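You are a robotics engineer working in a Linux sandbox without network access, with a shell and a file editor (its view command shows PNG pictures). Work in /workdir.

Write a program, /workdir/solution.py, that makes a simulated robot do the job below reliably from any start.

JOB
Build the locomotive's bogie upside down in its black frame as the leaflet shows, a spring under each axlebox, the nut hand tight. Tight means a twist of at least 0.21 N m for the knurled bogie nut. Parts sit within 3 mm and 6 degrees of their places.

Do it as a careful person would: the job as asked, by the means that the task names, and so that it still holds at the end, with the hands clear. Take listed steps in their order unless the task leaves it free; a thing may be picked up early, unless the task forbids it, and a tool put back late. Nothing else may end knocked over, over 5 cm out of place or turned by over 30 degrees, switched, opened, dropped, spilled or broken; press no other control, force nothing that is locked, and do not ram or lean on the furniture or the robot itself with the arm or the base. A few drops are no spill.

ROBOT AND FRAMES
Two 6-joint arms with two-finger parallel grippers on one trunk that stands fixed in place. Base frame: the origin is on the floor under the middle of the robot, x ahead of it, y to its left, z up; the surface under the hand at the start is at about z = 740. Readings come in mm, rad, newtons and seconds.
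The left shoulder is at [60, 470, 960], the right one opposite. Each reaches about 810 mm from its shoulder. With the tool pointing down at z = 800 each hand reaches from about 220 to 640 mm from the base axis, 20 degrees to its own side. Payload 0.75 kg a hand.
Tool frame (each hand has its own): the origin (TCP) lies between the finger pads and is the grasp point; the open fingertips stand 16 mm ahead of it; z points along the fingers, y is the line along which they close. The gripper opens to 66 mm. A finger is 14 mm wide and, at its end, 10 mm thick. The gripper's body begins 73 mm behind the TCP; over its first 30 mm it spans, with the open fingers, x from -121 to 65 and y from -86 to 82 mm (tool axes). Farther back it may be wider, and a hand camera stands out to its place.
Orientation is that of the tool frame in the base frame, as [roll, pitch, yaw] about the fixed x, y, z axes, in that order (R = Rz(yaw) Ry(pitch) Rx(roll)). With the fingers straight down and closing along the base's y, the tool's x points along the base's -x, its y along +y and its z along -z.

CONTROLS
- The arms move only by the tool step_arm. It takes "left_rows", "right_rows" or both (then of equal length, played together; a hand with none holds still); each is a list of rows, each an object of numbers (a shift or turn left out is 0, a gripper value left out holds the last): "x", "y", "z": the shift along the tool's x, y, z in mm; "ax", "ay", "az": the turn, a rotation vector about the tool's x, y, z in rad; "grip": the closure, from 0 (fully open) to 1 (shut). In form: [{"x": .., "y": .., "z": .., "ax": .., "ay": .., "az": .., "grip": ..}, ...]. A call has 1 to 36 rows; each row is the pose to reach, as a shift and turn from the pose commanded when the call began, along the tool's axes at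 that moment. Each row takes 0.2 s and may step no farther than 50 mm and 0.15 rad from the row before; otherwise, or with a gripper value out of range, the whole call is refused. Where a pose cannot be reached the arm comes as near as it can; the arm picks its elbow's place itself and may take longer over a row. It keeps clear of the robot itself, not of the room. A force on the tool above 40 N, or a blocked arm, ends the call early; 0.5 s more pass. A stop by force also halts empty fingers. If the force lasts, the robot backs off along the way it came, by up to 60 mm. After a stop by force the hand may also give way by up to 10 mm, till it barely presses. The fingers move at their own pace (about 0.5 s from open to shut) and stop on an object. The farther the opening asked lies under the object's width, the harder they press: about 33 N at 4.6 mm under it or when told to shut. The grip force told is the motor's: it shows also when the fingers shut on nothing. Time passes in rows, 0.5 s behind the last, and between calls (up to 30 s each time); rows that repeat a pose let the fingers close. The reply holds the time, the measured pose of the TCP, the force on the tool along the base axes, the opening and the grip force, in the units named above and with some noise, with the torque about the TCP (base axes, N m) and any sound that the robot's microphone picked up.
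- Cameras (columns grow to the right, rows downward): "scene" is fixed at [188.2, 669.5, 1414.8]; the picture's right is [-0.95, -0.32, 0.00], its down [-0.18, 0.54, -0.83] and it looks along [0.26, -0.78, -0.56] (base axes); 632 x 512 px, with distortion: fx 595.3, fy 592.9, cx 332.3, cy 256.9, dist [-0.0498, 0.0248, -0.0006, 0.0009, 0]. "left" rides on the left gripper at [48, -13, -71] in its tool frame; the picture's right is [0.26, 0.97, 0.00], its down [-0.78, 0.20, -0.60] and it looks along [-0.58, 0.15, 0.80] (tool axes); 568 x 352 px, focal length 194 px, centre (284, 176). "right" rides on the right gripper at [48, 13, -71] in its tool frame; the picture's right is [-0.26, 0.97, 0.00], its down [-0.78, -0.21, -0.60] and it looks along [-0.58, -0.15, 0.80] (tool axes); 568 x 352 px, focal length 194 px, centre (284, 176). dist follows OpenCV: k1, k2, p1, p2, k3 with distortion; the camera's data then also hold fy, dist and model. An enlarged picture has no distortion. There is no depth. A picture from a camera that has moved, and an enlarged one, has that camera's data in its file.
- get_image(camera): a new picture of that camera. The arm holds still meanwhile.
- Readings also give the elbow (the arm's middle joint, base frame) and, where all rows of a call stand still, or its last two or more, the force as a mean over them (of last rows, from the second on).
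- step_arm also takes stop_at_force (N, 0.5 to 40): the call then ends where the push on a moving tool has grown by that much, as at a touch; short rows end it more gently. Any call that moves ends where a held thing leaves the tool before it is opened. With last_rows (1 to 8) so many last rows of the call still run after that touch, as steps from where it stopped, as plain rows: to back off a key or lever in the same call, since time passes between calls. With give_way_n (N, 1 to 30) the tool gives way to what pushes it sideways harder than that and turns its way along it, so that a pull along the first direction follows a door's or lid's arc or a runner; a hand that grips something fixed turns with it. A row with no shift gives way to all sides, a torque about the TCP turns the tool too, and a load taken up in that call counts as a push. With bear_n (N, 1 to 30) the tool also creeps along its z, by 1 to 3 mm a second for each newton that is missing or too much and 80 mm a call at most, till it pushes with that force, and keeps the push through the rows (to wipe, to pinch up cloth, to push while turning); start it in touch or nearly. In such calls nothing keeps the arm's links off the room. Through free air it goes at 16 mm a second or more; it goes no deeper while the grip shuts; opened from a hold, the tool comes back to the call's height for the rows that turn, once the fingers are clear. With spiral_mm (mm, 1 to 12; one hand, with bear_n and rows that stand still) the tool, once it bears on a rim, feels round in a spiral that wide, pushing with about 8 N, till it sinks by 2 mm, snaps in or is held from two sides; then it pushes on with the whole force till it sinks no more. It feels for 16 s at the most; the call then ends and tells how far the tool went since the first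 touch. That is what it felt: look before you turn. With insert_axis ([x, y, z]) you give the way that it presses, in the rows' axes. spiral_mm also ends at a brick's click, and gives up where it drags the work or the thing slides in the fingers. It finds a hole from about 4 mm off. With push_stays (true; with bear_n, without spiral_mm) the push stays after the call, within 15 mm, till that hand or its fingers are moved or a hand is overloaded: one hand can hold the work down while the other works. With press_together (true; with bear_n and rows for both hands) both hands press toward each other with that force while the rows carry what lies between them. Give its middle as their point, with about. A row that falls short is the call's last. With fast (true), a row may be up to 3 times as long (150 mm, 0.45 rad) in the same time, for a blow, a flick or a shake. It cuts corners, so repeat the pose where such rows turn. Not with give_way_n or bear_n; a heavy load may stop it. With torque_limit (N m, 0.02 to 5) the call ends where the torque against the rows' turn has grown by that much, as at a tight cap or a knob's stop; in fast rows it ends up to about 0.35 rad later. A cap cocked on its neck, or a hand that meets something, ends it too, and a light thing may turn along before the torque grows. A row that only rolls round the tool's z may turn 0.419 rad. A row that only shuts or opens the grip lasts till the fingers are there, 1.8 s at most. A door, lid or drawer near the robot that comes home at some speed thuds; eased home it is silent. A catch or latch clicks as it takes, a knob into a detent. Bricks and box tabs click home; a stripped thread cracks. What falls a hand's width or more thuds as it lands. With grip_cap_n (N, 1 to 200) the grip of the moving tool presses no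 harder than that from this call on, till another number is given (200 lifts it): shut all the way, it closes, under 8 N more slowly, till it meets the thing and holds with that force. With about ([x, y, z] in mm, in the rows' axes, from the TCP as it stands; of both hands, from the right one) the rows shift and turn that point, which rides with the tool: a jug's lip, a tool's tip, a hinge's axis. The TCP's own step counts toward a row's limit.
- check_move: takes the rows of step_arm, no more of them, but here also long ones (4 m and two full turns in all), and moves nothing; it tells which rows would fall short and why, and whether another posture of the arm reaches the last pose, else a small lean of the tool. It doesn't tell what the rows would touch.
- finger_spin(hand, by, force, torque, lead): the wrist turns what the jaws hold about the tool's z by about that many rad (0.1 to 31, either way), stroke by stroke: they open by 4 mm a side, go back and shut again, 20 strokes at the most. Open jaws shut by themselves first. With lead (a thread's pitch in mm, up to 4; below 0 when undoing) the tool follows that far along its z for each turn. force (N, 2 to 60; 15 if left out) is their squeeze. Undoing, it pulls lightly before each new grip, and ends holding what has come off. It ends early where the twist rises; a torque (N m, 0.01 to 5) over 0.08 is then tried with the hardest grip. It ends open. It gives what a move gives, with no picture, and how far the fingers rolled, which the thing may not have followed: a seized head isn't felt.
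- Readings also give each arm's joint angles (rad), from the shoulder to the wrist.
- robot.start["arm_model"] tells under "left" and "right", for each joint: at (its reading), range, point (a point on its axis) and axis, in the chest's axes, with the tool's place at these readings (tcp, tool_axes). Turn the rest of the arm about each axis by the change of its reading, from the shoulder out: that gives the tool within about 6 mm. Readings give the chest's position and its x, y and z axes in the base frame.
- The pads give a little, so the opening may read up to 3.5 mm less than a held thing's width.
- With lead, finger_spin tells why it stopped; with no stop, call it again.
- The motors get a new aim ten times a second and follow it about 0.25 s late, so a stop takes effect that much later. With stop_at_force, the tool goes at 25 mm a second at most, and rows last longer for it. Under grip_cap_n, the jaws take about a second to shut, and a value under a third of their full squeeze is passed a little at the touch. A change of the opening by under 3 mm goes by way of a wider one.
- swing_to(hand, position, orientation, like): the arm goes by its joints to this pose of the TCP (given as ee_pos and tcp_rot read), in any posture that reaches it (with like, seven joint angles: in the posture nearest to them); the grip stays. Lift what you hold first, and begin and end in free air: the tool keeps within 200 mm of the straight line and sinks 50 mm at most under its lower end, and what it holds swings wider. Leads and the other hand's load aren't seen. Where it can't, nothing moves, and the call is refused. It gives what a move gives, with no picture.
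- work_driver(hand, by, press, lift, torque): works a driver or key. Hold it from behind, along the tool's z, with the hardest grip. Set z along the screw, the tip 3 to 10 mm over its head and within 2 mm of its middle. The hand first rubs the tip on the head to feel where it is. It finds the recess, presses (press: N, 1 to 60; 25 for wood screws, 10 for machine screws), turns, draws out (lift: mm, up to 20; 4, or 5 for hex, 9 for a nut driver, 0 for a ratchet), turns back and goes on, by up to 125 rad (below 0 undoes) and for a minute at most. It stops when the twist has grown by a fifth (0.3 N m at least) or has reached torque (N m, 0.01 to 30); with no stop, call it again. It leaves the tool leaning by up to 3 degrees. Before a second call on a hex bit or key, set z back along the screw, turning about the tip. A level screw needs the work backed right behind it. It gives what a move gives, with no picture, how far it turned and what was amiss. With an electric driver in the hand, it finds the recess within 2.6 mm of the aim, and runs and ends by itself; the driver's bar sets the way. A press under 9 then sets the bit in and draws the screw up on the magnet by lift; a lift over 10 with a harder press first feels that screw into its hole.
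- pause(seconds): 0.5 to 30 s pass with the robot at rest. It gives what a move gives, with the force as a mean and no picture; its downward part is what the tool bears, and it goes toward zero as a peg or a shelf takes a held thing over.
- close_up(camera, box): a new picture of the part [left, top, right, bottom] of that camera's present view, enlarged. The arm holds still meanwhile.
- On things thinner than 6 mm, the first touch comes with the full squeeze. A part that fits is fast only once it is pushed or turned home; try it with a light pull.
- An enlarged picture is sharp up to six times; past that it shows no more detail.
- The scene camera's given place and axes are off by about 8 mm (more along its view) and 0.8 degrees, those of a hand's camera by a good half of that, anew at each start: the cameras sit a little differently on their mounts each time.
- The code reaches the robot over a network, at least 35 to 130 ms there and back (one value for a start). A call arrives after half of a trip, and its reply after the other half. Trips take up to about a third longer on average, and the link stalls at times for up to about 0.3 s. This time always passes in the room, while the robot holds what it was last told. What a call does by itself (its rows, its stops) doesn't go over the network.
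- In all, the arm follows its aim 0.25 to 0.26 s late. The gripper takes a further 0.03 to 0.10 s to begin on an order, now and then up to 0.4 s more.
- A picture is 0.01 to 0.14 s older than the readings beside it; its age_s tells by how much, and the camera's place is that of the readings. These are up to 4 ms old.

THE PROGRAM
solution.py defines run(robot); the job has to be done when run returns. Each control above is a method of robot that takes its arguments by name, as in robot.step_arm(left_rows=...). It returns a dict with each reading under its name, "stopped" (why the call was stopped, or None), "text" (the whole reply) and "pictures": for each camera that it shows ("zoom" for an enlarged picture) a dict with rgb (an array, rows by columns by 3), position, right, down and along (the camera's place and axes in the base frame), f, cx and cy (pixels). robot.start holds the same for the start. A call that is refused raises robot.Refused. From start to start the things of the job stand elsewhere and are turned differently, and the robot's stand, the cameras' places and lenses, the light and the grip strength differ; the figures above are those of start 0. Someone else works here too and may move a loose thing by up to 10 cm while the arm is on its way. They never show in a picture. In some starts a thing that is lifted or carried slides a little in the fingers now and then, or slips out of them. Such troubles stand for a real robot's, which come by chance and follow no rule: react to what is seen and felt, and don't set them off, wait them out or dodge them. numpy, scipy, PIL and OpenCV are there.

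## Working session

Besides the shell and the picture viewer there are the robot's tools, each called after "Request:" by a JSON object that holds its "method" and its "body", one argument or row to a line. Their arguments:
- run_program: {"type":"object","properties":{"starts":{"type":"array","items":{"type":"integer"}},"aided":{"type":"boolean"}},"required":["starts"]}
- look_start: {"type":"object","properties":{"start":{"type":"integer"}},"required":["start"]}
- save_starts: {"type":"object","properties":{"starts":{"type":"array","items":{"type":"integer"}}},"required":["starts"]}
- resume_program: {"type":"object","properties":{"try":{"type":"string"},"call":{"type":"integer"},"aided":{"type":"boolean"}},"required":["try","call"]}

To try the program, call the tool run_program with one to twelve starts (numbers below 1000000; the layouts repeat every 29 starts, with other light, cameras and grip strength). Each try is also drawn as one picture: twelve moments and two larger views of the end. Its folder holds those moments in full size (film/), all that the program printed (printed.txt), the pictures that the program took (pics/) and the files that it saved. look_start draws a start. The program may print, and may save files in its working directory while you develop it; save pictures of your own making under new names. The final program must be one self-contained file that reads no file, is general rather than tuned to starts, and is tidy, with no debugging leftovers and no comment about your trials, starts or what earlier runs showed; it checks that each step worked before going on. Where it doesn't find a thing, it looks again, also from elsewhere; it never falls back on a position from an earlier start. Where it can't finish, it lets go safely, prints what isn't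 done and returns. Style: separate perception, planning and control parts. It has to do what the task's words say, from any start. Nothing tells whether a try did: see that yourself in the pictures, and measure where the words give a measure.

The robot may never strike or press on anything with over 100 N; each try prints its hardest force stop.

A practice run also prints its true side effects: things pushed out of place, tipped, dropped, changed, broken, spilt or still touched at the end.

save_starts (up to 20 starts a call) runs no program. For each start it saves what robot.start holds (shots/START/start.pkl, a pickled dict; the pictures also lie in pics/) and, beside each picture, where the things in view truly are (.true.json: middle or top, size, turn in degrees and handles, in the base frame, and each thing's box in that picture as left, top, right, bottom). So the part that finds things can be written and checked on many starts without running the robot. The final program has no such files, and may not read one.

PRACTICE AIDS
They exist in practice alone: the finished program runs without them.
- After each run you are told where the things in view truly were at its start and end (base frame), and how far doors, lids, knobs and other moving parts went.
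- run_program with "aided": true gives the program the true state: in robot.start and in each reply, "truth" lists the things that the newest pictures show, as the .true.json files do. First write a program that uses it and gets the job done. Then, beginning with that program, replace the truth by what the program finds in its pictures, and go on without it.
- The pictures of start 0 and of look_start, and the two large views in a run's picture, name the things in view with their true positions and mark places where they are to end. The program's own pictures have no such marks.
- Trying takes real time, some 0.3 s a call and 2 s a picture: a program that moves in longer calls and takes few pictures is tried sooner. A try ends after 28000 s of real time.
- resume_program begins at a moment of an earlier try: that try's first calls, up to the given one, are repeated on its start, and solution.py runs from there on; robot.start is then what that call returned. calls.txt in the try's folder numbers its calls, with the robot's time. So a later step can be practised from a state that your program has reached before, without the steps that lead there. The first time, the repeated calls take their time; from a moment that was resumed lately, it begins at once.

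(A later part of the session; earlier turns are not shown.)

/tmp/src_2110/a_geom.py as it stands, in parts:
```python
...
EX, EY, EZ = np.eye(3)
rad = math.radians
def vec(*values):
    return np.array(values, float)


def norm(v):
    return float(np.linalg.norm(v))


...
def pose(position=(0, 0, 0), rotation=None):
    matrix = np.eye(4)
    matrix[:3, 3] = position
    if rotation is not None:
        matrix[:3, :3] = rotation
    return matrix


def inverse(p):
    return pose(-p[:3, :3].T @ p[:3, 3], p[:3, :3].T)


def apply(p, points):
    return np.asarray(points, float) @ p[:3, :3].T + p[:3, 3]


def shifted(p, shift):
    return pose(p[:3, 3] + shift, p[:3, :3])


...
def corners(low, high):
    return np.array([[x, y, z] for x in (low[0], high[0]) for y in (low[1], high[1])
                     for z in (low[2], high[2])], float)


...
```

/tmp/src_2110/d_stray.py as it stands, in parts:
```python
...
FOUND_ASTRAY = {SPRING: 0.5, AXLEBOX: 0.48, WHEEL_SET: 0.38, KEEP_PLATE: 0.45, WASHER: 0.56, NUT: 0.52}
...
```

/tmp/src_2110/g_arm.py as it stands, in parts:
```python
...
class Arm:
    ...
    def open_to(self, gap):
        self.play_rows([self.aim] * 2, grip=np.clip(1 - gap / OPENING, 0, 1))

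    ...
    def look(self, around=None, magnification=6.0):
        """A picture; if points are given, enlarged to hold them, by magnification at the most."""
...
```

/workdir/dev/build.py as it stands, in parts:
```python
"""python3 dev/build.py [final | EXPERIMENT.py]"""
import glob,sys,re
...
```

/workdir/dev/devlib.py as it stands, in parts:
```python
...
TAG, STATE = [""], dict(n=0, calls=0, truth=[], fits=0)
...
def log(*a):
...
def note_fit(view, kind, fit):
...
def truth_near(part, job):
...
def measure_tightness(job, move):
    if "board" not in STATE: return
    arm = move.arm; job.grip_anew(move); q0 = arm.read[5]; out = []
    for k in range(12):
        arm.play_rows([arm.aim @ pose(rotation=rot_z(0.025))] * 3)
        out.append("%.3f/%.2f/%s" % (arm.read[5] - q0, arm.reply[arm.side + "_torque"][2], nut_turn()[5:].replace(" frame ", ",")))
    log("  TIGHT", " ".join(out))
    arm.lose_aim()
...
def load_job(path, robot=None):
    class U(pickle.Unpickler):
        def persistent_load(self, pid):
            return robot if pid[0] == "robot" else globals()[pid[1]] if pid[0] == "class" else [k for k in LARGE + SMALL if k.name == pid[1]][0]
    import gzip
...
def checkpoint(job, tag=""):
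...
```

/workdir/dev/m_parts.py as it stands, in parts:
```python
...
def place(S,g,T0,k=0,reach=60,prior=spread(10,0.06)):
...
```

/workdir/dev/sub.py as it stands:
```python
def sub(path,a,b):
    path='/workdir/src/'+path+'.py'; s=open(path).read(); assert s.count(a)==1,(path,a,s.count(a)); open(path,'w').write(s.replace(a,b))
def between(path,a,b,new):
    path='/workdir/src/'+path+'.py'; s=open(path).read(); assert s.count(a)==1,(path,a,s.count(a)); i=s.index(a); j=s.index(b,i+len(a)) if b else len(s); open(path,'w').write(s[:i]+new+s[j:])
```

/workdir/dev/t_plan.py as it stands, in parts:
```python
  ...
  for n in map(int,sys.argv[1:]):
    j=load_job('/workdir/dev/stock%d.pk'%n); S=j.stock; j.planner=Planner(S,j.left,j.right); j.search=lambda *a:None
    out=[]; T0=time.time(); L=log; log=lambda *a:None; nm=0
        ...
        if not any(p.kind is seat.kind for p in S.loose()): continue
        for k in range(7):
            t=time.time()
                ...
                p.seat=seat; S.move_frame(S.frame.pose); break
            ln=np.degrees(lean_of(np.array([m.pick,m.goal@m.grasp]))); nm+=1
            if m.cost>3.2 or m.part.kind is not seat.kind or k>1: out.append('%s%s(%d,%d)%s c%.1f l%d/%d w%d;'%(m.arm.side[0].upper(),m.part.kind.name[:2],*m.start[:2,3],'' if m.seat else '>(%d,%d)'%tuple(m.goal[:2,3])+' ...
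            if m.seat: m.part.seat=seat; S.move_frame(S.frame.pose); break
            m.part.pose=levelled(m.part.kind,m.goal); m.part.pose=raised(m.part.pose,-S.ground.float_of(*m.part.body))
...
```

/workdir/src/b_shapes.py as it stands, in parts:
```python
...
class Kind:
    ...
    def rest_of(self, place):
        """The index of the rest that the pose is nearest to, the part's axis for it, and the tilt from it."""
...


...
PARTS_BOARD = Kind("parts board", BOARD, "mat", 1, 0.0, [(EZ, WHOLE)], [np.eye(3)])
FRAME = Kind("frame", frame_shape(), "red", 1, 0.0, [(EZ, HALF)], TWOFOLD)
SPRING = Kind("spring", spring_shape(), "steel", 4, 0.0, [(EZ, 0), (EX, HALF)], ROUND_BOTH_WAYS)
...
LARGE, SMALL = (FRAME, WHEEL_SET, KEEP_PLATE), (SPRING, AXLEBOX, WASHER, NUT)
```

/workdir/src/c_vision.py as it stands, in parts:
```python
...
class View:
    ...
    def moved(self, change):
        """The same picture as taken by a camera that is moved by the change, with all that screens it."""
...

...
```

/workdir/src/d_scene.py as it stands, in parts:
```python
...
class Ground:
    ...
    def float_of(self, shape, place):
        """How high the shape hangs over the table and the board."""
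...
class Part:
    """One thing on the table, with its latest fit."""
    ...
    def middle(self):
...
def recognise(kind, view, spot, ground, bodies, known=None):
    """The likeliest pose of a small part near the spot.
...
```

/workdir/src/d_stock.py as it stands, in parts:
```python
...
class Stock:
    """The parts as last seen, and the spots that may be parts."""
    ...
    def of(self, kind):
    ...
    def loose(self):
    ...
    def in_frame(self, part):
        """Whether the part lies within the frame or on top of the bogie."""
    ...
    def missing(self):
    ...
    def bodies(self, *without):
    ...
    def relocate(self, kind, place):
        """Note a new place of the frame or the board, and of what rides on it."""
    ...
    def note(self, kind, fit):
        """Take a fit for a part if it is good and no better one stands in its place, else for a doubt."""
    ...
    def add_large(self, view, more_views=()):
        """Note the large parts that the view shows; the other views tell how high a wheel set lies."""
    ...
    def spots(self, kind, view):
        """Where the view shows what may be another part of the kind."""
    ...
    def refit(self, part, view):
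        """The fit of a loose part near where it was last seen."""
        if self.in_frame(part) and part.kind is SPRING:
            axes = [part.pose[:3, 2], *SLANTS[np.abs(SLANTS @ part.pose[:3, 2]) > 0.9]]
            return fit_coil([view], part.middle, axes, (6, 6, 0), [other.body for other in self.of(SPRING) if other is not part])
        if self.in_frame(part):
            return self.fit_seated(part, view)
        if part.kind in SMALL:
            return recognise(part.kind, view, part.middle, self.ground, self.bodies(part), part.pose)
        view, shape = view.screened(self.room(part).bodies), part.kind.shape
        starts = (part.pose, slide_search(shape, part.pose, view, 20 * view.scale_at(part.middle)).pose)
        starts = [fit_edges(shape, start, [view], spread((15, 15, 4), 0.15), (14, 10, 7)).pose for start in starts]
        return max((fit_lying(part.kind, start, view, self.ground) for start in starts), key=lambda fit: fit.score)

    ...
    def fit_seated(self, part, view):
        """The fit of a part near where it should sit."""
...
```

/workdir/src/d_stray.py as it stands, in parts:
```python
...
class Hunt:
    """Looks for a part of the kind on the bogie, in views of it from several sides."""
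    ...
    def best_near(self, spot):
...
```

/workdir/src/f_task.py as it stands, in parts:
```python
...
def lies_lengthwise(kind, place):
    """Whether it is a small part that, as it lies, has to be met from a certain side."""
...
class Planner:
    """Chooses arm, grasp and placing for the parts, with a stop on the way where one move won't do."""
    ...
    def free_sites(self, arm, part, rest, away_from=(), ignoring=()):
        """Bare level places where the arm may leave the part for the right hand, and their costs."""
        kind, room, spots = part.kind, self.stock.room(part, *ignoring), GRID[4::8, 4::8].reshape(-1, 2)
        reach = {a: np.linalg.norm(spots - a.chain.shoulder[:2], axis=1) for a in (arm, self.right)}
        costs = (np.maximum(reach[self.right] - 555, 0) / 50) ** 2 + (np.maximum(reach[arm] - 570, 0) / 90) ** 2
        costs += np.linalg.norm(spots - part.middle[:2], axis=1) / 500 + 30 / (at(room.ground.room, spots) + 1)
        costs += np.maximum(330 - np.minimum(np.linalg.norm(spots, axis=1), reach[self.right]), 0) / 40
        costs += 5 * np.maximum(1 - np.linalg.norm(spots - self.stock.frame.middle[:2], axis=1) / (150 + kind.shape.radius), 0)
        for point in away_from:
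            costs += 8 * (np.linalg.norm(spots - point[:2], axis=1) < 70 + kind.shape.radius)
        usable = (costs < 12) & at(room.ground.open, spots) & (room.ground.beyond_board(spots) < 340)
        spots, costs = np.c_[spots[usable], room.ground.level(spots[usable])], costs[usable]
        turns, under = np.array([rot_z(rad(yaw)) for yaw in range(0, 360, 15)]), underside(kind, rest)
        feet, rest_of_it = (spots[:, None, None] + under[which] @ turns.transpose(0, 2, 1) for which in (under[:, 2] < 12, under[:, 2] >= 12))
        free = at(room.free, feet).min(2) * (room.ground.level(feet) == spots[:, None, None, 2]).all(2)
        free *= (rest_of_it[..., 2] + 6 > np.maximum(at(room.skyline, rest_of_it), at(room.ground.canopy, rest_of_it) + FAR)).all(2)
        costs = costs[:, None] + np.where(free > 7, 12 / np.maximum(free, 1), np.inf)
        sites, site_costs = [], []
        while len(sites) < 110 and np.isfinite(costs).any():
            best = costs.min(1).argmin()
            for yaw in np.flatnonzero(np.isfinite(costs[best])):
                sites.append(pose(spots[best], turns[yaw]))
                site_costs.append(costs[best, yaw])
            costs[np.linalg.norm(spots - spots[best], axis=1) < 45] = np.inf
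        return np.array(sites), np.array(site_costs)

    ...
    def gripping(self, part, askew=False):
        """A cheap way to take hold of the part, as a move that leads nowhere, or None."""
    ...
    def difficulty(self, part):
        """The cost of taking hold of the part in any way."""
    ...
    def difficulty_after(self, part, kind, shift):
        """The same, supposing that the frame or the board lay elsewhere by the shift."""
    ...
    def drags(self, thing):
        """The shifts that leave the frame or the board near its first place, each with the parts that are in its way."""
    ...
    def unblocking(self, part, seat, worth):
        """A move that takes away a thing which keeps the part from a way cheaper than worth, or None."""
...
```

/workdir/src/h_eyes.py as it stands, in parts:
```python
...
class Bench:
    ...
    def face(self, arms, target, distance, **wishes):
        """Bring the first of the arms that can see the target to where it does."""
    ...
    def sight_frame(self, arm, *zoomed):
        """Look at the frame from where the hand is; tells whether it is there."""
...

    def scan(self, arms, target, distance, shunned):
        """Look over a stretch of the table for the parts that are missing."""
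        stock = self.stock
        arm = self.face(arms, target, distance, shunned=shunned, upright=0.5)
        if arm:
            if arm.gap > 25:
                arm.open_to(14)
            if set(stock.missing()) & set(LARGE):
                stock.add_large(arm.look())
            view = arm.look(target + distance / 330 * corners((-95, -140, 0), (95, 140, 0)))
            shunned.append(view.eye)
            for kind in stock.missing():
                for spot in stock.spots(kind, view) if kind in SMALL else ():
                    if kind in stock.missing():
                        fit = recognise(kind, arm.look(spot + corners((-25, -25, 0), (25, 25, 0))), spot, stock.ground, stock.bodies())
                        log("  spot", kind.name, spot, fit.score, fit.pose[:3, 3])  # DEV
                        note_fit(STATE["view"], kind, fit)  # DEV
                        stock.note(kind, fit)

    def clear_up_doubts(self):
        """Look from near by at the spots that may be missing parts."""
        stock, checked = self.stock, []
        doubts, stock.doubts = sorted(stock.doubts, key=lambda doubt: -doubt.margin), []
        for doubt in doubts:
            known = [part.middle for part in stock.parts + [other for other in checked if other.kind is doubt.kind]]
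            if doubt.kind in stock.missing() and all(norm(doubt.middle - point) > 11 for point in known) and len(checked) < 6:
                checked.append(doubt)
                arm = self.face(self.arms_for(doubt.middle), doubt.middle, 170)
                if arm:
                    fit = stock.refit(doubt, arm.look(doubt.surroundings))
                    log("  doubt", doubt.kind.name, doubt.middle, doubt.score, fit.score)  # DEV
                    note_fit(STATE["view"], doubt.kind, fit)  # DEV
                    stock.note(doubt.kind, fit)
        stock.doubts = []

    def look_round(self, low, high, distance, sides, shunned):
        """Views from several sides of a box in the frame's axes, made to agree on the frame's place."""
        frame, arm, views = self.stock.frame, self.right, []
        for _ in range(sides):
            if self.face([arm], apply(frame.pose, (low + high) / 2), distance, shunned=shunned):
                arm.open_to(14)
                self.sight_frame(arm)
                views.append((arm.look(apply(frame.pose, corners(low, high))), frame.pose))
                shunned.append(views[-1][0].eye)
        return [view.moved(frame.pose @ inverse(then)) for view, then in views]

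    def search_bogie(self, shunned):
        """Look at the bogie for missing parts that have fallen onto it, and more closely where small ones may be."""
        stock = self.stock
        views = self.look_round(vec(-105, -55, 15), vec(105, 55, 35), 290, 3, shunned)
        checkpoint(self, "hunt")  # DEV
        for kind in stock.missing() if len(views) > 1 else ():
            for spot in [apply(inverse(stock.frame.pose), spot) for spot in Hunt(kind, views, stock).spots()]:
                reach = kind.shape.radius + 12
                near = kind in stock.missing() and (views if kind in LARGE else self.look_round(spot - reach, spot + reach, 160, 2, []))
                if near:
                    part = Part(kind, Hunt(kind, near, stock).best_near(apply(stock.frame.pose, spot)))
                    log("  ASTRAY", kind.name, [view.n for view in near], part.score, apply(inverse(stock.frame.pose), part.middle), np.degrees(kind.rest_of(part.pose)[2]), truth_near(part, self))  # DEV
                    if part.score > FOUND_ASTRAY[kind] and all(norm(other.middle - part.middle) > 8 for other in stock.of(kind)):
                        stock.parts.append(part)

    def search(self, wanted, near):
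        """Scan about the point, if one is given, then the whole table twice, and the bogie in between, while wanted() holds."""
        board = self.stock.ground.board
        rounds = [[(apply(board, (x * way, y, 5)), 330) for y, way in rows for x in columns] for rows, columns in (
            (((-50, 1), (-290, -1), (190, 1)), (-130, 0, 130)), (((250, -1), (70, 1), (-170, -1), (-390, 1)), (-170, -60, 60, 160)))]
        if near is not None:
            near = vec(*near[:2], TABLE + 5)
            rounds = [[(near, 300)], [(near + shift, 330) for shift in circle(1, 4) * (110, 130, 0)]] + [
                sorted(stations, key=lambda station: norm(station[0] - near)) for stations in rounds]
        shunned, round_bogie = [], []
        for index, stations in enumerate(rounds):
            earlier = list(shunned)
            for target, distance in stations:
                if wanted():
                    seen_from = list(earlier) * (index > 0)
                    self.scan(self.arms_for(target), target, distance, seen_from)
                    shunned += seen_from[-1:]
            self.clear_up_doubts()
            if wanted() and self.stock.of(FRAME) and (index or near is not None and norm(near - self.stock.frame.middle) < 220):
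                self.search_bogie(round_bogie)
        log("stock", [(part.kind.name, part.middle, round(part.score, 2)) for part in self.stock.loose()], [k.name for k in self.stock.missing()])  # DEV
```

```bash
cd /workdir; cat > /tmp/e1.py <<'EOF'
exec(open('dev/sub.py').read())
between('h_eyes','''    def scan(self''','''    def clear_up_doubts''','''    def examine(self, arm, view):
        """Enlarge the spots on the table where the arm's present view may show a missing small part."""
        stock = self.stock
        for kind in stock.missing():
            for spot in stock.spots(kind, view) if kind in SMALL else ():
                if kind in stock.missing():
                    fit = recognise(kind, arm.look(spot + corners((-25, -25, 0), (25, 25, 0))), spot, stock.ground, stock.bodies())
                    log("  spot", kind.name, spot, fit.score, fit.pose[:3, 3])  # DEV
                    note_fit(STATE["view"], kind, fit)  # DEV
                    stock.note(kind, fit)

    def scan(self, arms, target, distance, shunned):
        """Look over a stretch of the table for the parts that are missing."""
        arm = self.face(arms, target, distance, shunned=shunned, upright=0.5)
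        if arm:
            if arm.gap > 25:
                arm.open_to(14)
            if set(self.stock.missing()) & set(LARGE):
                self.stock.add_large(arm.look())
            view = arm.look(target + distance / 330 * corners((-95, -140, 0), (95, 140, 0)))
            shunned.append(view.eye)
            self.examine(arm, view)

''')
between('h_eyes','''    def look_round(self''','''    def search(self''','''    def look_round(self, low, high, distance, sides, shunned):
        """Views from several sides of a box in the frame's axes, made to agree on the frame's place."""
        frame, arm, views = self.stock.frame, self.right, []
        for _ in range(sides):
            if self.stock.missing() and self.face([arm], apply(frame.pose, (low + high) / 2), distance, shunned=shunned):
                arm.open_to(14)
                self.sight_frame(arm)
                view = arm.look(apply(frame.pose, corners(low, high)))
                views.append((view, frame.pose))
                shunned.append(view.eye)
                self.examine(arm, view)
        return [view.moved(frame.pose @ inverse(then)) for view, then in views]

    def search_bogie(self, shunned):
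        """Look at the bogie for missing parts that have fallen onto it, and more closely where small ones may be."""
        stock = self.stock
        views = self.look_round(vec(-105, -55, 15), vec(105, 55, 35), 290, 3, shunned)
        checkpoint(self, "hunt")  # DEV
        for kind in stock.missing() if len(views) > 1 else ():
            for spot in [apply(inverse(stock.frame.pose), spot) for spot in Hunt(kind, views, stock).spots()]:
                reach, near = kind.shape.radius + 12, views
                if kind in SMALL and kind in stock.missing():
                    near = self.look_round(spot - reach, spot + reach, 160, 2, [])
                if kind in stock.missing() and len(near) > 1:
                    part = Part(kind, Hunt(kind, near, stock).best_near(apply(stock.frame.pose, spot)))
                    log("  ASTRAY", kind.name, [view.n for view in near], part.score, apply(inverse(stock.frame.pose), part.middle), np.degrees(kind.rest_of(part.pose)[2]), truth_near(part, self))  # DEV
                    if part.score > FOUND_ASTRAY[kind] and all(norm(other.middle - part.middle) > 8 for other in stock.of(kind)):
                        stock.parts.append(part)

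''')
sub('d_stock','''        if self.in_frame(part):
            return self.fit_seated(part, view)
        if part.kind in SMALL:
''','''        if self.in_frame(part) and (part.kind in LARGE or self.ground.float_of(*part.body) > 1 or part.kind.rest_of(part.pose)[2] > rad(8)):
            return self.fit_seated(part, view)
        if part.kind in SMALL:
''')
sub('d_stock','''        if self.in_frame(part) and part.kind is SPRING:
''','''        propped = self.ground.float_of(*part.body) > 2 or part.kind.rest_of(part.pose)[2] > rad(8)
        if self.in_frame(part) and part.kind is SPRING and propped:
''')
sub('d_stock','''(part.kind in LARGE or self.ground.float_of(*part.body) > 1 or part.kind.rest_of(part.pose)[2] > rad(8))''','(part.kind in LARGE or propped)')
EOF
python3 /tmp/e1.py; sed -i 's/j.search=lambda \*a:None$/j.search=lambda *a:None\n    for p in S.parts: p.misses=0/' dev/t_plan.py; sed -i 's/^    j=load_job(\(.*\)j.search=lambda \*a:None$/    j=load_job(\1j.search=lambda *a:None/' dev/t_plan.py; sed -n 10,16p dev/t_plan.py | cut -c1-140; grep -n "p.misses" dev/t_plan.py
```

```text
    return im
if __name__=='__main__':
  for n in map(int,sys.argv[1:]):
    j=load_job('/workdir/dev/stock%d.pk'%n); S=j.stock; j.planner=Planner(S,j.left,j.right); j.search=lambda *a:None
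    for p in S.parts: p.misses=0
    out=[]; T0=time.time(); L=log; log=lambda *a:None; nm=0
    for si,seat in enumerate(seats_in_order()):
14:    for p in S.parts: p.misses=0
28:    for p in S.parts: p.misses=0
```

```bash
cd /workdir; sed -i '28d' dev/t_plan.py; python3 - <<'EOF'
s=open('/workdir/dev/t_plan.py').read()
s=s.replace("            if m.seat: m.part.seat=seat;","            if m.part.kind in (FRAME,PARTS_BOARD): S.relocate(m.part.kind,m.goal); continue\n            if m.seat: m.part.seat=seat;").replace("range(7)","range(12)").replace("ln=np.degrees","m.goal=m.goal; ln=np.degrees")
open('/workdir/dev/t_plan.py','w').write(s)
EOF
(OPENBLAS_NUM_THREADS=1 timeout 560 python3 dev/t_plan.py 0 1 2 3 4 5 6 14 > /tmp/p_a.txt 2>&1 & OPENBLAS_NUM_THREADS=1 timeout 560 python3 dev/t_plan.py 7 8 9 10 11 12 13 > /tmp/p_b.txt 2>&1; wait); cat /tmp/p_a.txt /tmp/p_b.txt | cut -c1-420
```

```text
0 34s 20 moves Lsp(281,35)>(384,16) c4.6 l29/40 w11; Lsp(282,68)>(368,16) c4.7 l30/39 w11; Rax(586,26)>(400,-192)S c9.1 l44/34 w22; Rwh(494,66) c3.4 l46/14 w13;
1 21s 19 moves Lax(447,254)>(400,-80) c4.1 l22/47 w30; Lwh(545,74)>(400,-16) c3.4 l21/33 w13;
2 28s 21 moves Lsp(349,199)>(416,-16) c7.7 l37/32 w11; Lwh(548,171)>(416,160) c3.4 l26/22 w13; Lax(644,156)>(400,-96)S c4.8 l30/30 w37; Rax(400,-96) c0.4 l0/0 w18; Rwh(432,0) c3.6 l21/33 w13; Lwh(549,66)>(432,0) c3.7 l26/26 w13;
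3 50s 17 moves Rwh(501,117)>(560,-240) c7.7 l45/0 w11; Lsp(584,84)>(384,-16) c3.6 l29/30 w11; Rsp(384,-16) c1.0 l0/0 w11; Rwh(560,-240)>(560,-512) c0.7 l16/7 w13;
4 15s 20 moves Rsp(477,-141)>(480,-176) c4.0 l29/50 w11;
5 9s 15 moves 
6 9s 15 moves Rwh(498,61) c3.4 l46/14 w13;
14 60s 20 moves Lsp(351,137)>(416,-16) c7.1 l45/25 w11; [spring [635.  85. 746.] 7s] Lwh(551,64)>(416,32) c3.3 l20/21 w13;
7 36s 21 moves Lsp(594,165)>(416,-16) c4.3 l7/7 w11; Lwh(504,146)>(416,48) c2.9 l16/16 w13; Lax(608,59)>(400,-96)S c5.0 l37/37 w33; Rax(400,-96) c0.4 l0/0 w18;
8 19s 19 moves Lsp(376,239)>(400,-16) c3.9 l29/49 w11; Rwh(548,62) c6.1 l48/22 w13;
9 18s 18 moves Lax(375,85)>(432,0) c4.1 l45/34 w30; Lax(557,86)>(432,0) c3.2 l15/14 w30; Rwh(596,19) c8.5 l52/22 w11; Lwh(630,211)>(464,-16) c4.7 l27/26 w13; Rke(578,-96) c4.1 l29/29 w44;
10 21s 20 moves 
11 19s 19 moves Rsp(346,-110)>(400,-96) c5.7 l37/32 w11; Rwh(549,63) c6.1 l49/22 w13;
12 27s 22 moves Rsp(584,-110)>(512,-384) c7.0 l22/47 w11; Rax(594,15)>(512,-400)S c9.6 l44/34 w29; Rnu(497,-152)>(512,-400) c0.4 l0/0 w27; Rwh(502,63) c3.4 l47/14 w13; Rnu(512,-400)>(512,-400) c4.8 l26/47 w27;
13 20s 20 moves Rsp(515,92)>(560,-208) c3.7 l45/35 w11; Rsp(544,-208) c1.0 l0/0 w11; Lwh(661,240)>(496,-16) c5.3 l34/26 w13; Lwh(644,68)>(496,-16) c8.3 l41/33 w13; Rke(622,-48)>(560,-192) c6.8 l30/29 w12;
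```

```bash
cd /workdir; sed -n '/    def difficulty(self/,/    def unblocking/p' src/f_task.py
```

```text
    def difficulty(self, part):
        """The cost of taking hold of the part in any way."""
        moves = [self.gripping(part, askew) for askew in {False, lies_lengthwise(part.kind, part.pose)}]
        return min((move.cost for move in moves if move), default=np.inf)

    def difficulty_after(self, part, kind, shift):
        """The same, supposing that the frame or the board lay elsewhere by the shift."""
        stock = copy.copy(self.stock)
        stock.ground, stock.parts = copy.copy(stock.ground), [copy.copy(other) if other is not part else part for other in stock.parts]
        stock.relocate(kind, shifted(stock.frame.pose if kind is FRAME else stock.ground.board, shift))
        supposed = copy.copy(self)
        supposed.stock, supposed.mishaps = stock, []
        return supposed.difficulty(part)

    def drags(self, thing):
        """The shifts that leave the frame or the board near its first place, each with the parts that are in its way."""
        stock, ground, is_board = self.stock, self.stock.ground, thing.kind is PARTS_BOARD
        standing = [part for part in stock.parts if part is not thing and not (ground.beyond_board(part.middle) < 0 if is_board else part.seat)]
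        wheeled = any(part.kind is WHEEL_SET for part in stock.riders())
        half = BOARD_HALF if is_board else BOGIE_HALF if wheeled else FRAME.shape.high[:2]
        rim = skin_of((*-half, 6), (*half, 7), 5)
        rim = apply(thing.pose, rim[(np.abs(rim[:, :2]) > half - 1).any(1)])

        def gap(part, shift):
            if part.kind in SMALL and stock.in_frame(part):
                return thing.kind.shape.distance(apply(inverse(thing.pose) @ part.pose, part.kind.shape.vertices) - shift @ thing.pose[:3, :3]).min()
            return part.kind.shape.distance(apply(inverse(part.pose), rim + shift)).min()

        for shift in self.DRAGS:
            met = [part for part in standing if min(gap(part, shift * k / 5) for k in range(1, 6)) < min(gap(part, 0 * EX) - 0.5, 3)]
            clear = is_board or ground.beyond_board(rim + shift).min() > min(ground.beyond_board(rim).min() - 0.5, 3)
            clear = clear and at(ground.open, rim + shift).sum() >= at(ground.open, rim).sum() and stock.frame not in met
            if clear and norm(self.dragged[thing.kind] + shift) < self.MOST_DRAG:
                yield shift, met

    def dragging(self, part):
        """A short drag of the frame or the board that makes a part on the table much easier to take, or a
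        move that clears the way for it; or None."""
        stock, best, in_the_way = self.stock, None, []
        if stock.ground.float_of(*part.body) > 3 or stock.ground.beyond_board(part.middle) < 0:
            return None
        wanted = min(self.difficulty(part) - 3, self.POOR_COST + 2)
        for thing in (stock.frame, Part(PARTS_BOARD, Fit(stock.ground.board, 1.0, 0))) if wanted > 1.5 else ():
            start = thing.pose
            move = thing.kind.shape.distance(apply(inverse(start), part.middle[None]))[0] < 45 and self.gripping(thing)
            for shift, met in sorted(self.drags(thing), key=lambda drag: len(drag[1])) if move else ():
                cost = 0.7 * len(met) + norm(shift) / 60
                if cost + 0.5 < wanted and part not in met and move.arm.chain.slack(shifted(move.pick, shift)) > 0:
                    cost += self.difficulty_after(part, thing.kind, shift)
                    log("  drag?", thing.kind.name, shift, len(met), cost)  # DEV
                    if cost < wanted:
                        best, wanted, in_the_way, move.goal = move, cost, met, shifted(start, shift)
        return next(filter(None, (self.clearing(other, [other.middle]) for other in in_the_way)), None) if in_the_way else best

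    def unblocking(self, part, seat, worth):
```

```bash
cd /workdir; cat > /tmp/e1.py <<'EOF'
exec(open('dev/sub.py').read())
between('f_task','''    def difficulty(self''','''    def drags(self''','''    def difficulty(self, part, kind=FRAME, shift=0 * EX):
        """The cost of taking hold of the part in any way, supposing that no other loose part were
        there, and that the frame or the board lay elsewhere by the shift."""
        supposed, stock = copy.copy(self), Stock(copy.copy(self.stock.ground))
        stock.parts = [copy.copy(other) for other in self.stock.parts if other not in self.stock.loose()] + [part]
        stock.relocate(kind, shifted(stock.frame.pose if kind is FRAME else stock.ground.board, shift))
        supposed.stock, supposed.mishaps = stock, [] if shift.any() else self.mishaps
        moves = [supposed.gripping(part, askew) for askew in {False, lies_lengthwise(part.kind, part.pose)}]
        return min((move.cost for move in moves if move), default=np.inf)

''')
sub('f_task','self.difficulty_after(part, thing.kind, shift)','self.difficulty(part, thing.kind, shift)')
EOF
python3 /tmp/e1.py; OPENBLAS_NUM_THREADS=1 timeout 560 python3 dev/t_plan.py 14 | cut -c1-900
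```

```text
14 128s 23 moves Rnu(332,66)>(528,-336) c0.7 l14/14 w27; Rax(339,-24)>(432,-384) c0.6 l0/0 w18; Lsp(351,137)>(416,-16) c1.9 l7/7 w11; Rsp(416,-16)>(576,-272) c4.5 l22/47 w11; Rsp(576,-272) c1.0 l0/0 w11; Lax(341,236)>(384,-16) c1.3 l7/7 w30; Lpa(492,44)>(463,44) c0.8 l0/0 w7; Rwh(522,64)>(608,-400) c4.3 l48/22 w13; [spring [635.  85. 746.] 26s]
```

```bash
cd /workdir; cat > /tmp/t2.py <<'EOF'
__name__='x'; exec(open('/workdir/dev/t_plan.py').read())
j,seat,P=load_job(sorted(glob.glob('/tmp/fail_14_*.pk'),key=os.path.getmtime)[-1]); S=j.stock; pl=j.planner
print([(p.kind.name,p.middle[:2].round()) for p in S.loose()], P.middle, P.pose[:3,2])
print('diff',pl.difficulty(P), [ (m and m.cost) for m in (pl.gripping(P,a) for a in (False,True))])
bm=Planner.best_move
def spy(self,arm,part,start,rest,sites,*a,**k):
    m=bm(self,arm,part,start,rest,sites,*a,**k); print(part.kind.name,arm.side,rest,len(sites),k.get('askew'),len(k.get('ignoring',())),m and round(m.cost,1),end=' | '); return m
Planner.best_move=spy
print(pl.unblocking(P,seat,np.inf))
EOF
python3 /tmp/t2.py | cut -c1-2500
```

```text
Traceback (most recent call last):
  File "/tmp/t2.py", line 2, in <module>
    j,seat,P=load_job(sorted(glob.glob('/tmp/fail_14_*.pk'),key=os.path.getmtime)[-1]); S=j.stock; pl=j.planner
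             ~~~~~~~~^^^^^^^^^^^^^^^^^^^^^^^^^^^^^^^^^^^^^^^^^^^^^^^^^^^^^^^^^^^^^^^^^
  File "<string>", line 72, in load_job
  File "<string>", line 70, in persistent_load
IndexError: list index out of range
```

```bash
cd /workdir; sed -i 's/\[k for k in LARGE + SMALL if k.name == pid\[1\]\]/[k for k in LARGE + SMALL + (PARTS_BOARD,) if k.name == pid[1]]/' dev/devlib.py; python3 /tmp/t2.py | cut -c1-2500
```

```text
[('wheel set', array([522., 169.])), ('wheel set', array([ 608., -400.])), ('keep plate', array([501., -50.])), ('washer', array([363., -45.])), ('nut', array([ 528., -336.])), ('axlebox', array([ 432., -384.])), ('axlebox', array([ 575., -190.])), ('axlebox', array([355., -16.])), ('axlebox', array([366., 210.])), ('spring', array([635.,  85.]))] [635.02  85.25 745.85] [ 1.   -0.09 -0.  ]
diff 4.839737983779521 [None, None]
spring right 0 2 None 9 None | spring left 0 120 False 9 None | spring left 1 120 False 9 None | spring left 1 120 True 9 5.9 | spring right 0 2 None 9 None | spring right 0 120 False 9 3.3 | spring right 0 2 None 9 1.0 | spring left 0 120 False 9 4.0 | spring right 0 2 None 9 1.0 | spring right 0 2 None 4 None | spring left 0 120 False 4 None | spring left 1 120 False 4 None | spring left 1 120 True 4 5.9 | spring right 0 2 None 4 None | spring right 0 120 False 4 3.3 | spring right 0 2 None 4 1.0 | spring left 0 120 False 4 4.0 | spring right 0 2 None 4 1.0 | spring right 0 2 None 3 None | spring left 0 120 False 3 None | spring left 1 120 False 3 None | spring left 1 120 True 3 None | spring right 0 2 None 3 None | spring left 0 120 False 3 None | spring left 1 120 False 3 None | spring left 1 120 True 3 5.9 | spring right 0 2 None 3 None | spring right 0 120 False 3 3.6 | spring right 0 2 None 3 1.0 | spring left 0 120 False 3 3.4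 | spring right 0 2 None 3 1.1 | spring right 0 2 None 2 None | spring left 0 120 False 2 None | spring left 1 120 False 2 None | spring left 1 120 True 2 5.9 | spring right 0 2 None 2 None | spring right 0 120 False 2 3.4 | spring right 0 2 None 2 1.0 | spring left 0 120 False 2 3.4 | spring right 0 2 None 2 1.0 | spring right 0 2 None 1 None | spring left 0 120 False 1 None | spring left 1 120 False 1 None | spring left 1 120 True 1 6.0 | spring right 0 2 None 1 None | spring right 0 120 False 1 3.4 | spring right 0 2 None 1 1.0 | spring left 0 120 False 1 4.0 | spring right 0 2 None 1 2.1 | wheel set right 0 114 False 0 None | wheel set left 0 4 False 0 None | None
```

```bash
cd /workdir; cat > /tmp/e1.py <<'EOF'
exec(open('dev/sub.py').read())
sub('f_task','''        """Bare level places where the arm may leave the part for the right hand, and their costs."""''','''        """Bare level places where the arm may leave the part, and their costs.

        The right hand has to reach them, unless the part is only taken away from some points.
        """''')
sub('f_task','''        costs = (np.maximum(reach[self.right] - 555, 0) / 50) ** 2 + (np.maximum(reach[arm] - 570, 0) / 90) ** 2
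''','''        costs = (np.maximum(reach[self.right] - 555, 0) / 50) ** 2
        costs = (np.minimum(costs, 5) if len(away_from) else costs) + (np.maximum(reach[arm] - 570, 0) / 90) ** 2
''')
sub('f_task','''np.minimum(np.linalg.norm(spots, axis=1), reach[self.right]), 0) / 40''','''np.minimum(np.linalg.norm(spots, axis=1), reach[arm]), 0) / 40''')
EOF
python3 /tmp/e1.py; OPENBLAS_NUM_THREADS=1 timeout 560 python3 dev/t_plan.py 14 | cut -c1-1200
```

```text
14 153s 27 moves Rnu(332,66)>(528,-336) c0.7 l14/14 w27; Rax(339,-24)>(432,-384) c0.6 l0/0 w18; Lsp(351,137)>(416,-16) c1.9 l7/7 w11; Rsp(416,-16)>(576,-272) c4.5 l22/47 w11; Rsp(576,-272) c1.0 l0/0 w11; Lax(341,236)>(384,-16) c1.3 l7/7 w30; Lpa(492,44)>(463,44) c0.8 l0/0 w7; Rwh(522,64)>(608,-400) c4.3 l48/22 w13; Lwh(522,168)>(528,272) c1.8 l16/16 w13; Lsp(635,85)>(400,16)S c6.0 l37/27 w13; Rsp(400,16)>(496,-384) c3.6 l30/49 w11; Rsp(496,-384) c1.0 l0/0 w11;
```

```bash
cd /workdir; python3 dev/build.py && python3 -m pyflakes solution.py 2>/dev/null | head; tail -5 solution.py; grep -c CHAOS.update solution.py; du -sh runs; df -h /workdir | tail -1
```

```text
3386 lines
    else: job = Job(spy)
    for a in (job.left, job.right):
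        if not hasattr(a, "load"): a.load = 0.0; a.sag -= DROOP * a.chain.rates(a.read)[2]
    job.robot = job.left.robot = job.right.robot = spy
    return job
0
3.7G	runs
/dev/vda        252G  5.3G   76G   7% /
```

Request:
{"method": "run_program", "body": {
  "starts": [14,15,16,17,18,19],
  "aided": true
}}

```text
start 14: the program ran to its end; ended at 1704 s after 979 calls; force stops 1, the hardest at 40 N; side effects: none; picture: runs/053_start14/film.png
truly, at the start (base frame, mm): bogie frame middle [417.0, -207.0, 779.0], turned 8.0 degrees; bronze axlebox middle [389.0, 210.0, 761.0], turned 83.0 degrees; bogie spring middle [344.0, 137.0, 746.0], turned -90.0 degrees; bronze axlebox middle [569.0, -189.0, 751.0], turned 171.0 degrees; bogie spring middle [389.0, 112.0, 757.0], turned -86.0 degrees; bronze axlebox middle [334.0, -25.0, 751.0], turned -15.0 degrees; bogie spring middle [562.0, 232.0, 747.0], turned 103.0 degrees; bronze axlebox middle [336.0, 236.0, 751.0], turned -81.0 degrees; wheel set middle [545.0, 169.0, 791.0], turned -90.0 degrees; wheel set middle [545.0, 64.0, 791.0], turned -90.0 degrees; keep plate middle [525.0, -50.0, 764.0], turned 0.0 degrees; thick washer middle [387.0, -45.0, 760.0], turned -90.0 degrees; knurled bogie nut middle [327.0, 66.0, 749.0], turned -65.0 degrees; bogie parts board middle [487.0, 45.0, 766.0], turned -90.0 degrees
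truly, at the end (base frame, mm): bogie frame middle [417.0, -207.0, 779.0], turned 8.0 degrees; bogie spring middle [480.0, -228.0, 761.0], turned -67.0 degrees; bronze axlebox middle [353.0, -186.0, 779.0], turned -172.0 degrees; bogie spring middle [472.0, -169.0, 761.0], turned -94.0 degrees; bronze axlebox middle [472.0, -169.0, 779.0], turned 8.0 degrees; bogie spring middle [353.0, -186.0, 761.0], turned 113.0 degrees; bronze axlebox middle [480.0, -229.0, 779.0], turned -172.0 degrees; wheel set middle [357.0, -216.0, 784.0], turned 8.0 degrees; wheel set middle [476.0, -200.0, 784.0], turned 8.0 degrees; keep plate middle [417.0, -207.0, 796.0], turned -172.0 degrees; thick washer middle [418.0, -207.0, 802.0], turned -99.0 degrees; knurled bogie nut middle [417.0, -207.0, 813.0], turned -49.0 degrees; valve bonnet middle [513.0, 465.0, 768.0], turned -90.0 degrees; copper washer middle [513.0, 400.0, 759.0], turned -90.0 degrees; green t-shirt middle [507.0, -609.0, 773.0]; whistle disc middle [509.0, 343.0, 758.0], turned -90.0 degrees
The bogie is built and its nut is tight.

start 15: the program ran to its end; ended at 1512 s after 903 calls; force stops 0; side effects: none; picture: runs/053_start15/film.png
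truly, at the start (base frame, mm): bogie frame middle [520.0, -229.0, 779.0], turned 179.0 degrees; bogie spring middle [539.0, 207.0, 757.0], turned 3.0 degrees; bronze axlebox middle [477.0, -118.0, 761.0], turned -88.0 degrees; bogie spring middle [476.0, 121.0, 757.0], turned 37.0 degrees; bronze axlebox middle [366.0, 1.0, 751.0], turned -94.0 degrees; bogie spring middle [460.0, 246.0, 747.0], turned -31.0 degrees; bronze axlebox middle [564.0, -143.0, 758.0], turned -109.0 degrees; bogie spring middle [651.0, -181.0, 747.0], turned -38.0 degrees; bronze axlebox middle [379.0, 82.0, 749.0], turned 68.0 degrees; wheel set middle [636.0, 195.0, 783.0], turned -178.0 degrees; wheel set middle [595.0, 64.0, 791.0], turned -90.0 degrees; keep plate middle [575.0, -50.0, 764.0], turned 0.0 degrees; thick washer middle [437.0, -45.0, 760.0], turned -90.0 degrees; knurled bogie nut middle [379.0, -89.0, 754.0], turned 83.0 degrees; bogie parts board middle [537.0, 45.0, 766.0], turned -90.0 degrees
truly, at the end (base frame, mm): bogie frame middle [518.0, -231.0, 779.0], turned 178.0 degrees; bogie spring middle [577.0, -263.0, 761.0], turned -85.0 degrees; bronze axlebox middle [577.0, -263.0, 779.0], turned 178.0 degrees; bronze axlebox middle [460.0, -199.0, 779.0], turned -2.0 degrees; bronze axlebox middle [457.0, -259.0, 779.0], turned 178.0 degrees; wheel set middle [459.0, -229.0, 784.0], turned 178.0 degrees; wheel set middle [579.0, -233.0, 784.0], turned 178.0 degrees; keep plate middle [519.0, -231.0, 796.0], turned -2.0 degrees; thick washer middle [519.0, -231.0, 802.0], turned -92.0 degrees; knurled bogie nut middle [518.0, -231.0, 813.0], turned 5.0 degrees; valve bonnet middle [563.0, 465.0, 768.0], turned -90.0 degrees; pivot pin middle [560.0, 530.0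, 761.0], turned -90.0 degrees; copper washer middle [563.0, 400.0, 759.0], turned -90.0 degrees; green t-shirt middle [557.0, -609.0, 773.0]; whistle disc middle [559.0, 343.0, 758.0], turned -90.0 degrees; whistle parts board middle [599.0, 515.0, 753.0], turned -90.0 degrees
The bogie is built and its nut is tight.

start 16: the program ran to its end; ended at 1476 s after 874 calls; force stops 0; side effects: none; picture: runs/053_start16/film.png
truly, at the start (base frame, mm): bogie frame middle [493.0, -302.0, 779.0], turned 41.0 degrees; bogie spring middle [453.0, 184.0, 757.0], turned 117.0 degrees; bronze axlebox middle [406.0, 234.0, 757.0], turned 89.0 degrees; bogie spring middle [448.0, 74.0, 757.0], turned -10.0 degrees; bronze axlebox middle [493.0, 91.0, 761.0], turned -58.0 degrees; bogie spring middle [542.0, -143.0, 746.0], turned -1.0 degrees; bronze axlebox middle [319.0, 200.0, 751.0], turned 2.0 degrees; bogie spring middle [354.0, -168.0, 747.0], turned 174.0 degrees; bronze axlebox middle [330.0, -97.0, 751.0], turned -180.0 degrees; wheel set middle [626.0, 248.0, 779.0], turned -125.0 degrees; wheel set middle [591.0, 73.0, 789.0], turned -17.0 degrees; keep plate middle [525.0, -50.0, 764.0], turned 0.0 degrees; thick washer middle [387.0, -45.0, 760.0], turned -90.0 degrees; knurled bogie nut middle [323.0, 127.0, 749.0], turned -164.0 degrees; bogie parts board middle [487.0, 45.0, 766.0], turned -90.0 degrees; whistle disc middle [509.0, 343.0, 758.0], turned -90.0 degrees
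truly, at the end (base frame, mm): bogie frame middle [493.0, -303.0, 779.0], turned 41.0 degrees; bogie spring middle [427.0, -319.0, 761.0], turned 38.0 degrees; bronze axlebox middle [467.0, -365.0, 779.0], turned -139.0 degrees; bogie spring middle [558.0, -286.0, 761.0], turned -76.0 degrees; bronze axlebox middle [557.0, -286.0, 779.0], turned -139.0 degrees; bronze axlebox middle [427.0, -319.0, 779.0], turned 41.0 degrees; bogie spring middle [518.0, -241.0, 761.0], turned 171.0 degrees; bronze axlebox middle [518.0, -241.0, 779.0], turned -139.0 degrees; wheel set middle [447.0, -342.0, 784.0], turned -139.0 degrees; wheel set middle [538.0, -262.0, 784.0], turned -139.0 degrees; keep plate middle [493.0, -303.0, 796.0], turned 41.0 degrees; thick washer middle [493.0, -303.0, 802.0], turned -109.0 degrees; knurled bogie nut middle [493.0, -303.0, 813.0], turned 121.0 degrees; valve bonnet middle [513.0, 465.0, 768.0], turned -90.0 degrees; pivot pin middle [510.0, 530.0, 761.0], turned -90.0 degrees; copper washer middle [513.0, 400.0, 759.0], turned -90.0 degrees
The bogie is built and its nut is tight.

start 17: the program ran to its end; ended at 700 s after 438 calls; force stops 0; side effects: none; picture: runs/053_start17/film.png
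truly, at the start (base frame, mm): bogie frame middle [357.0, -394.0, 779.0], turned 66.0 degrees; bogie spring middle [589.0, 142.0, 747.0], turned -140.0 degrees; bronze axlebox middle [431.0, 207.0, 751.0], turned 95.0 degrees; bogie spring middle [350.0, -226.0, 747.0], turned -7.0 degrees; bronze axlebox middle [275.0, -26.0, 749.0], turned 70.0 degrees; bogie spring middle [322.0, 194.0, 746.0], turned 0.0 degrees; bronze axlebox middle [387.0, 103.0, 761.0], turned -2.0 degrees; bogie spring middle [537.0, -243.0, 747.0], turned 13.0 degrees; bronze axlebox middle [482.0, -208.0, 749.0], turned -32.0 degrees; wheel set middle [495.0, 119.0, 791.0], turned -90.0 degrees; wheel set middle [495.0, 14.0, 791.0], turned -90.0 degrees; keep plate middle [475.0, -100.0, 764.0], turned 0.0 degrees; thick washer middle [337.0, -95.0, 760.0], turned -90.0 degrees; knurled bogie nut middle [404.0, 42.0, 759.0], turned -126.0 degrees; pivot pin middle [460.0, 480.0, 761.0], turned -90.0 degrees; acorn nut middle [539.0, 487.0, 763.0], turned -90.0 degrees
truly, at the end (base frame, mm): bogie frame middle [357.0, -394.0, 779.0], turned 66.0 degrees; bogie spring middle [360.0, -461.0, 761.0], turned 170.0 degrees; bronze axlebox middle [431.0, 207.0, 751.0], turned 95.0 degrees; bogie spring middle [353.0, -327.0, 761.0], turned 16.0 degrees; bronze axlebox middle [385.0, -16.0, 759.0], turned -180.0 degrees; bogie spring middle [305.0, -437.0, 761.0], turned 156.0 degrees; bronze axlebox middle [387.0, 103.0, 761.0], turned -2.0 degrees; bogie spring middle [408.0, -352.0, 761.0], turned 51.0 degrees; bronze axlebox middle [482.0, -208.0, 749.0], turned -32.0 degrees; wheel set middle [662.0, 393.0, 799.0], turned 140.0 degrees; wheel set middle [495.0, 14.0, 791.0],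 turned -90.0 degrees; keep plate middle [475.0, -100.0, 764.0], turned 0.0 degrees; thick washer middle [337.0, -95.0, 760.0], turned -90.0 degrees; knurled bogie nut middle [404.0, 42.0, 759.0], turned -126.0 degrees; pivot pin middle [460.0, 480.0, 761.0], turned -90.0 degrees; valve bonnet middle [463.0, 415.0, 768.0], turned -90.0 degrees
Not done: the axlebox could not be fitted. Still to be fitted: axlebox, axlebox, axlebox, axlebox, wheel set, wheel set, keep plate, washer, nut
While withdrawing: the arm was stopped on its way
While withdrawing: the arm was stopped on its way
While withdrawing: the arm was stopped on its way
While withdrawing: the arm was stopped on its way

start 18: the program ran to its end; ended at 1312 s after 821 calls; force stops 0; side effects: none; picture: runs/053_start18/film.png
truly, at the start (base frame, mm): bogie frame middle [534.0, -332.0, 779.0], turned 93.0 degrees; bogie spring middle [332.0, -103.0, 747.0], turned 12.0 degrees; bronze axlebox middle [513.0, 251.0, 751.0], turned -150.0 degrees; bogie spring middle [344.0, 80.0, 747.0], turned 140.0 degrees; bronze axlebox middle [325.0, 159.0, 751.0], turned 144.0 degrees; bogie spring middle [387.0, 205.0, 757.0], turned -11.0 degrees; bronze axlebox middle [468.0, -148.0, 756.0], turned 106.0 degrees; bogie spring middle [315.0, -3.0, 747.0], turned 33.0 degrees; bronze axlebox middle [375.0, -125.0, 761.0], turned -19.0 degrees; wheel set middle [642.0, 186.0, 784.0], turned -63.0 degrees; wheel set middle [497.0, 76.0, 789.0], turned 157.0 degrees; keep plate middle [525.0, -50.0, 764.0], turned 0.0 degrees; thick washer middle [387.0, -45.0, 760.0], turned -90.0 degrees; knurled bogie nut middle [587.0, -129.0, 759.0], turned -66.0 degrees; bogie parts board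 middle [487.0, 45.0, 766.0], turned -90.0 degrees; whistle disc middle [509.0, 343.0, 758.0], turned -90.0 degrees
truly, at the end (base frame, mm): bogie frame middle [533.0, -332.0, 779.0], turned 93.0 degrees; bronze axlebox middle [565.0, -391.0, 779.0], turned -87.0 degrees; bogie spring middle [506.0, -394.0, 761.0], turned 23.0 degrees; bronze axlebox middle [506.0, -394.0, 779.0], turned -87.0 degrees; bogie spring middle [565.0, -391.0, 761.0], turned 82.0 degrees; bronze axlebox middle [559.0, -271.0, 779.0], turned 93.0 degrees; bronze axlebox middle [499.0, -274.0, 779.0], turned 93.0 degrees; wheel set middle [534.0, -392.0, 784.0], turned 93.0 degrees; wheel set middle [528.0, -272.0, 784.0], turned 93.0 degrees; keep plate middle [533.0, -333.0, 796.0], turned -87.0 degrees; thick washer middle [532.0, -332.0, 802.0], turned -147.0 degrees; knurled bogie nut middle [533.0, -332.0, 813.0], turned -114.0 degrees; valve bonnet middle [513.0, 465.0, 768.0], turned -90.0 degrees; pivot pin middle [510.0, 530.0, 761.0], turned -90.0 degrees; copper washer middle [513.0, 400.0, 759.0], turned -90.0 degrees; green t-shirt middle [507.0, -609.0, 773.0]
The bogie is built and its nut is tight.

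start 19: the program ran to its end; ended at 1269 s after 784 calls; force stops 0; side effects: none; picture: runs/053_start19/film.png
truly, at the start (base frame, mm): bogie frame middle [395.0, -199.0, 779.0], turned -179.0 degrees; bogie spring middle [330.0, 240.0, 747.0], turned 25.0 degrees; bronze axlebox middle [282.0, -83.0, 749.0], turned -158.0 degrees; bogie spring middle [581.0, 111.0, 747.0], turned -119.0 degrees; bronze axlebox middle [271.0, 121.0, 751.0], turned 159.0 degrees; bogie spring middle [530.0, -190.0, 747.0], turned 85.0 degrees; bronze axlebox middle [518.0, -245.0, 751.0], turned -65.0 degrees; bogie spring middle [363.0, -142.0, 747.0], turned -179.0 degrees; bronze axlebox middle [284.0, -50.0, 751.0], turned -17.0 degrees; wheel set middle [520.0, 262.0, 779.0], turned 79.0 degrees; wheel set middle [495.0, 64.0, 791.0], turned -90.0 degrees; keep plate middle [475.0, -50.0, 764.0], turned 0.0 degrees; thick washer middle [337.0, -45.0, 760.0], turned -90.0 degrees; knurled bogie nut middle [323.0, 42.0, 759.0], turned 48.0 degrees; bogie parts board middle [437.0, 45.0, 766.0], turned -90.0 degrees; bogie leaflet middle [731.0, -128.0, 873.0], turned -99.0 degrees
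truly, at the end (base frame, mm): bogie frame middle [395.0, -200.0, 779.0], turned -179.0 degrees; bogie spring middle [334.0, -171.0, 761.0], turned 72.0 degrees; bronze axlebox middle [334.0, -171.0, 779.0], turned 1.0 degrees; bronze axlebox middle [335.0, -231.0, 779.0], turned -179.0 degrees; bronze axlebox middle [455.0, -228.0, 779.0], turned 1.0 degrees; bogie spring middle [454.0, -168.0, 761.0], turned 92.0 degrees; bronze axlebox middle [454.0, -168.0, 779.0], turned 1.0 degrees; wheel set middle [335.0, -202.0, 784.0], turned 1.0 degrees; wheel set middle [454.0, -198.0, 784.0], turned 1.0 degrees; keep plate middle [395.0, -200.0, 796.0], turned 1.0 degrees; thick washer middle [395.0, -200.0, 802.0], turned -105.0 degrees; knurled bogie nut middle [395.0, -200.0, 813.0], turned 13.0 degrees; valve bonnet middle [463.0, 465.0, 768.0], turned -90.0 degrees; pivot pin middle [460.0, 530.0, 761.0], turned -90.0 degrees; copper washer middle [463.0, 400.0, 759.0], turned -90.0 degrees; green t-shirt middle [457.0, -609.0, 773.0]
The bogie is built and its nut is tight.
```

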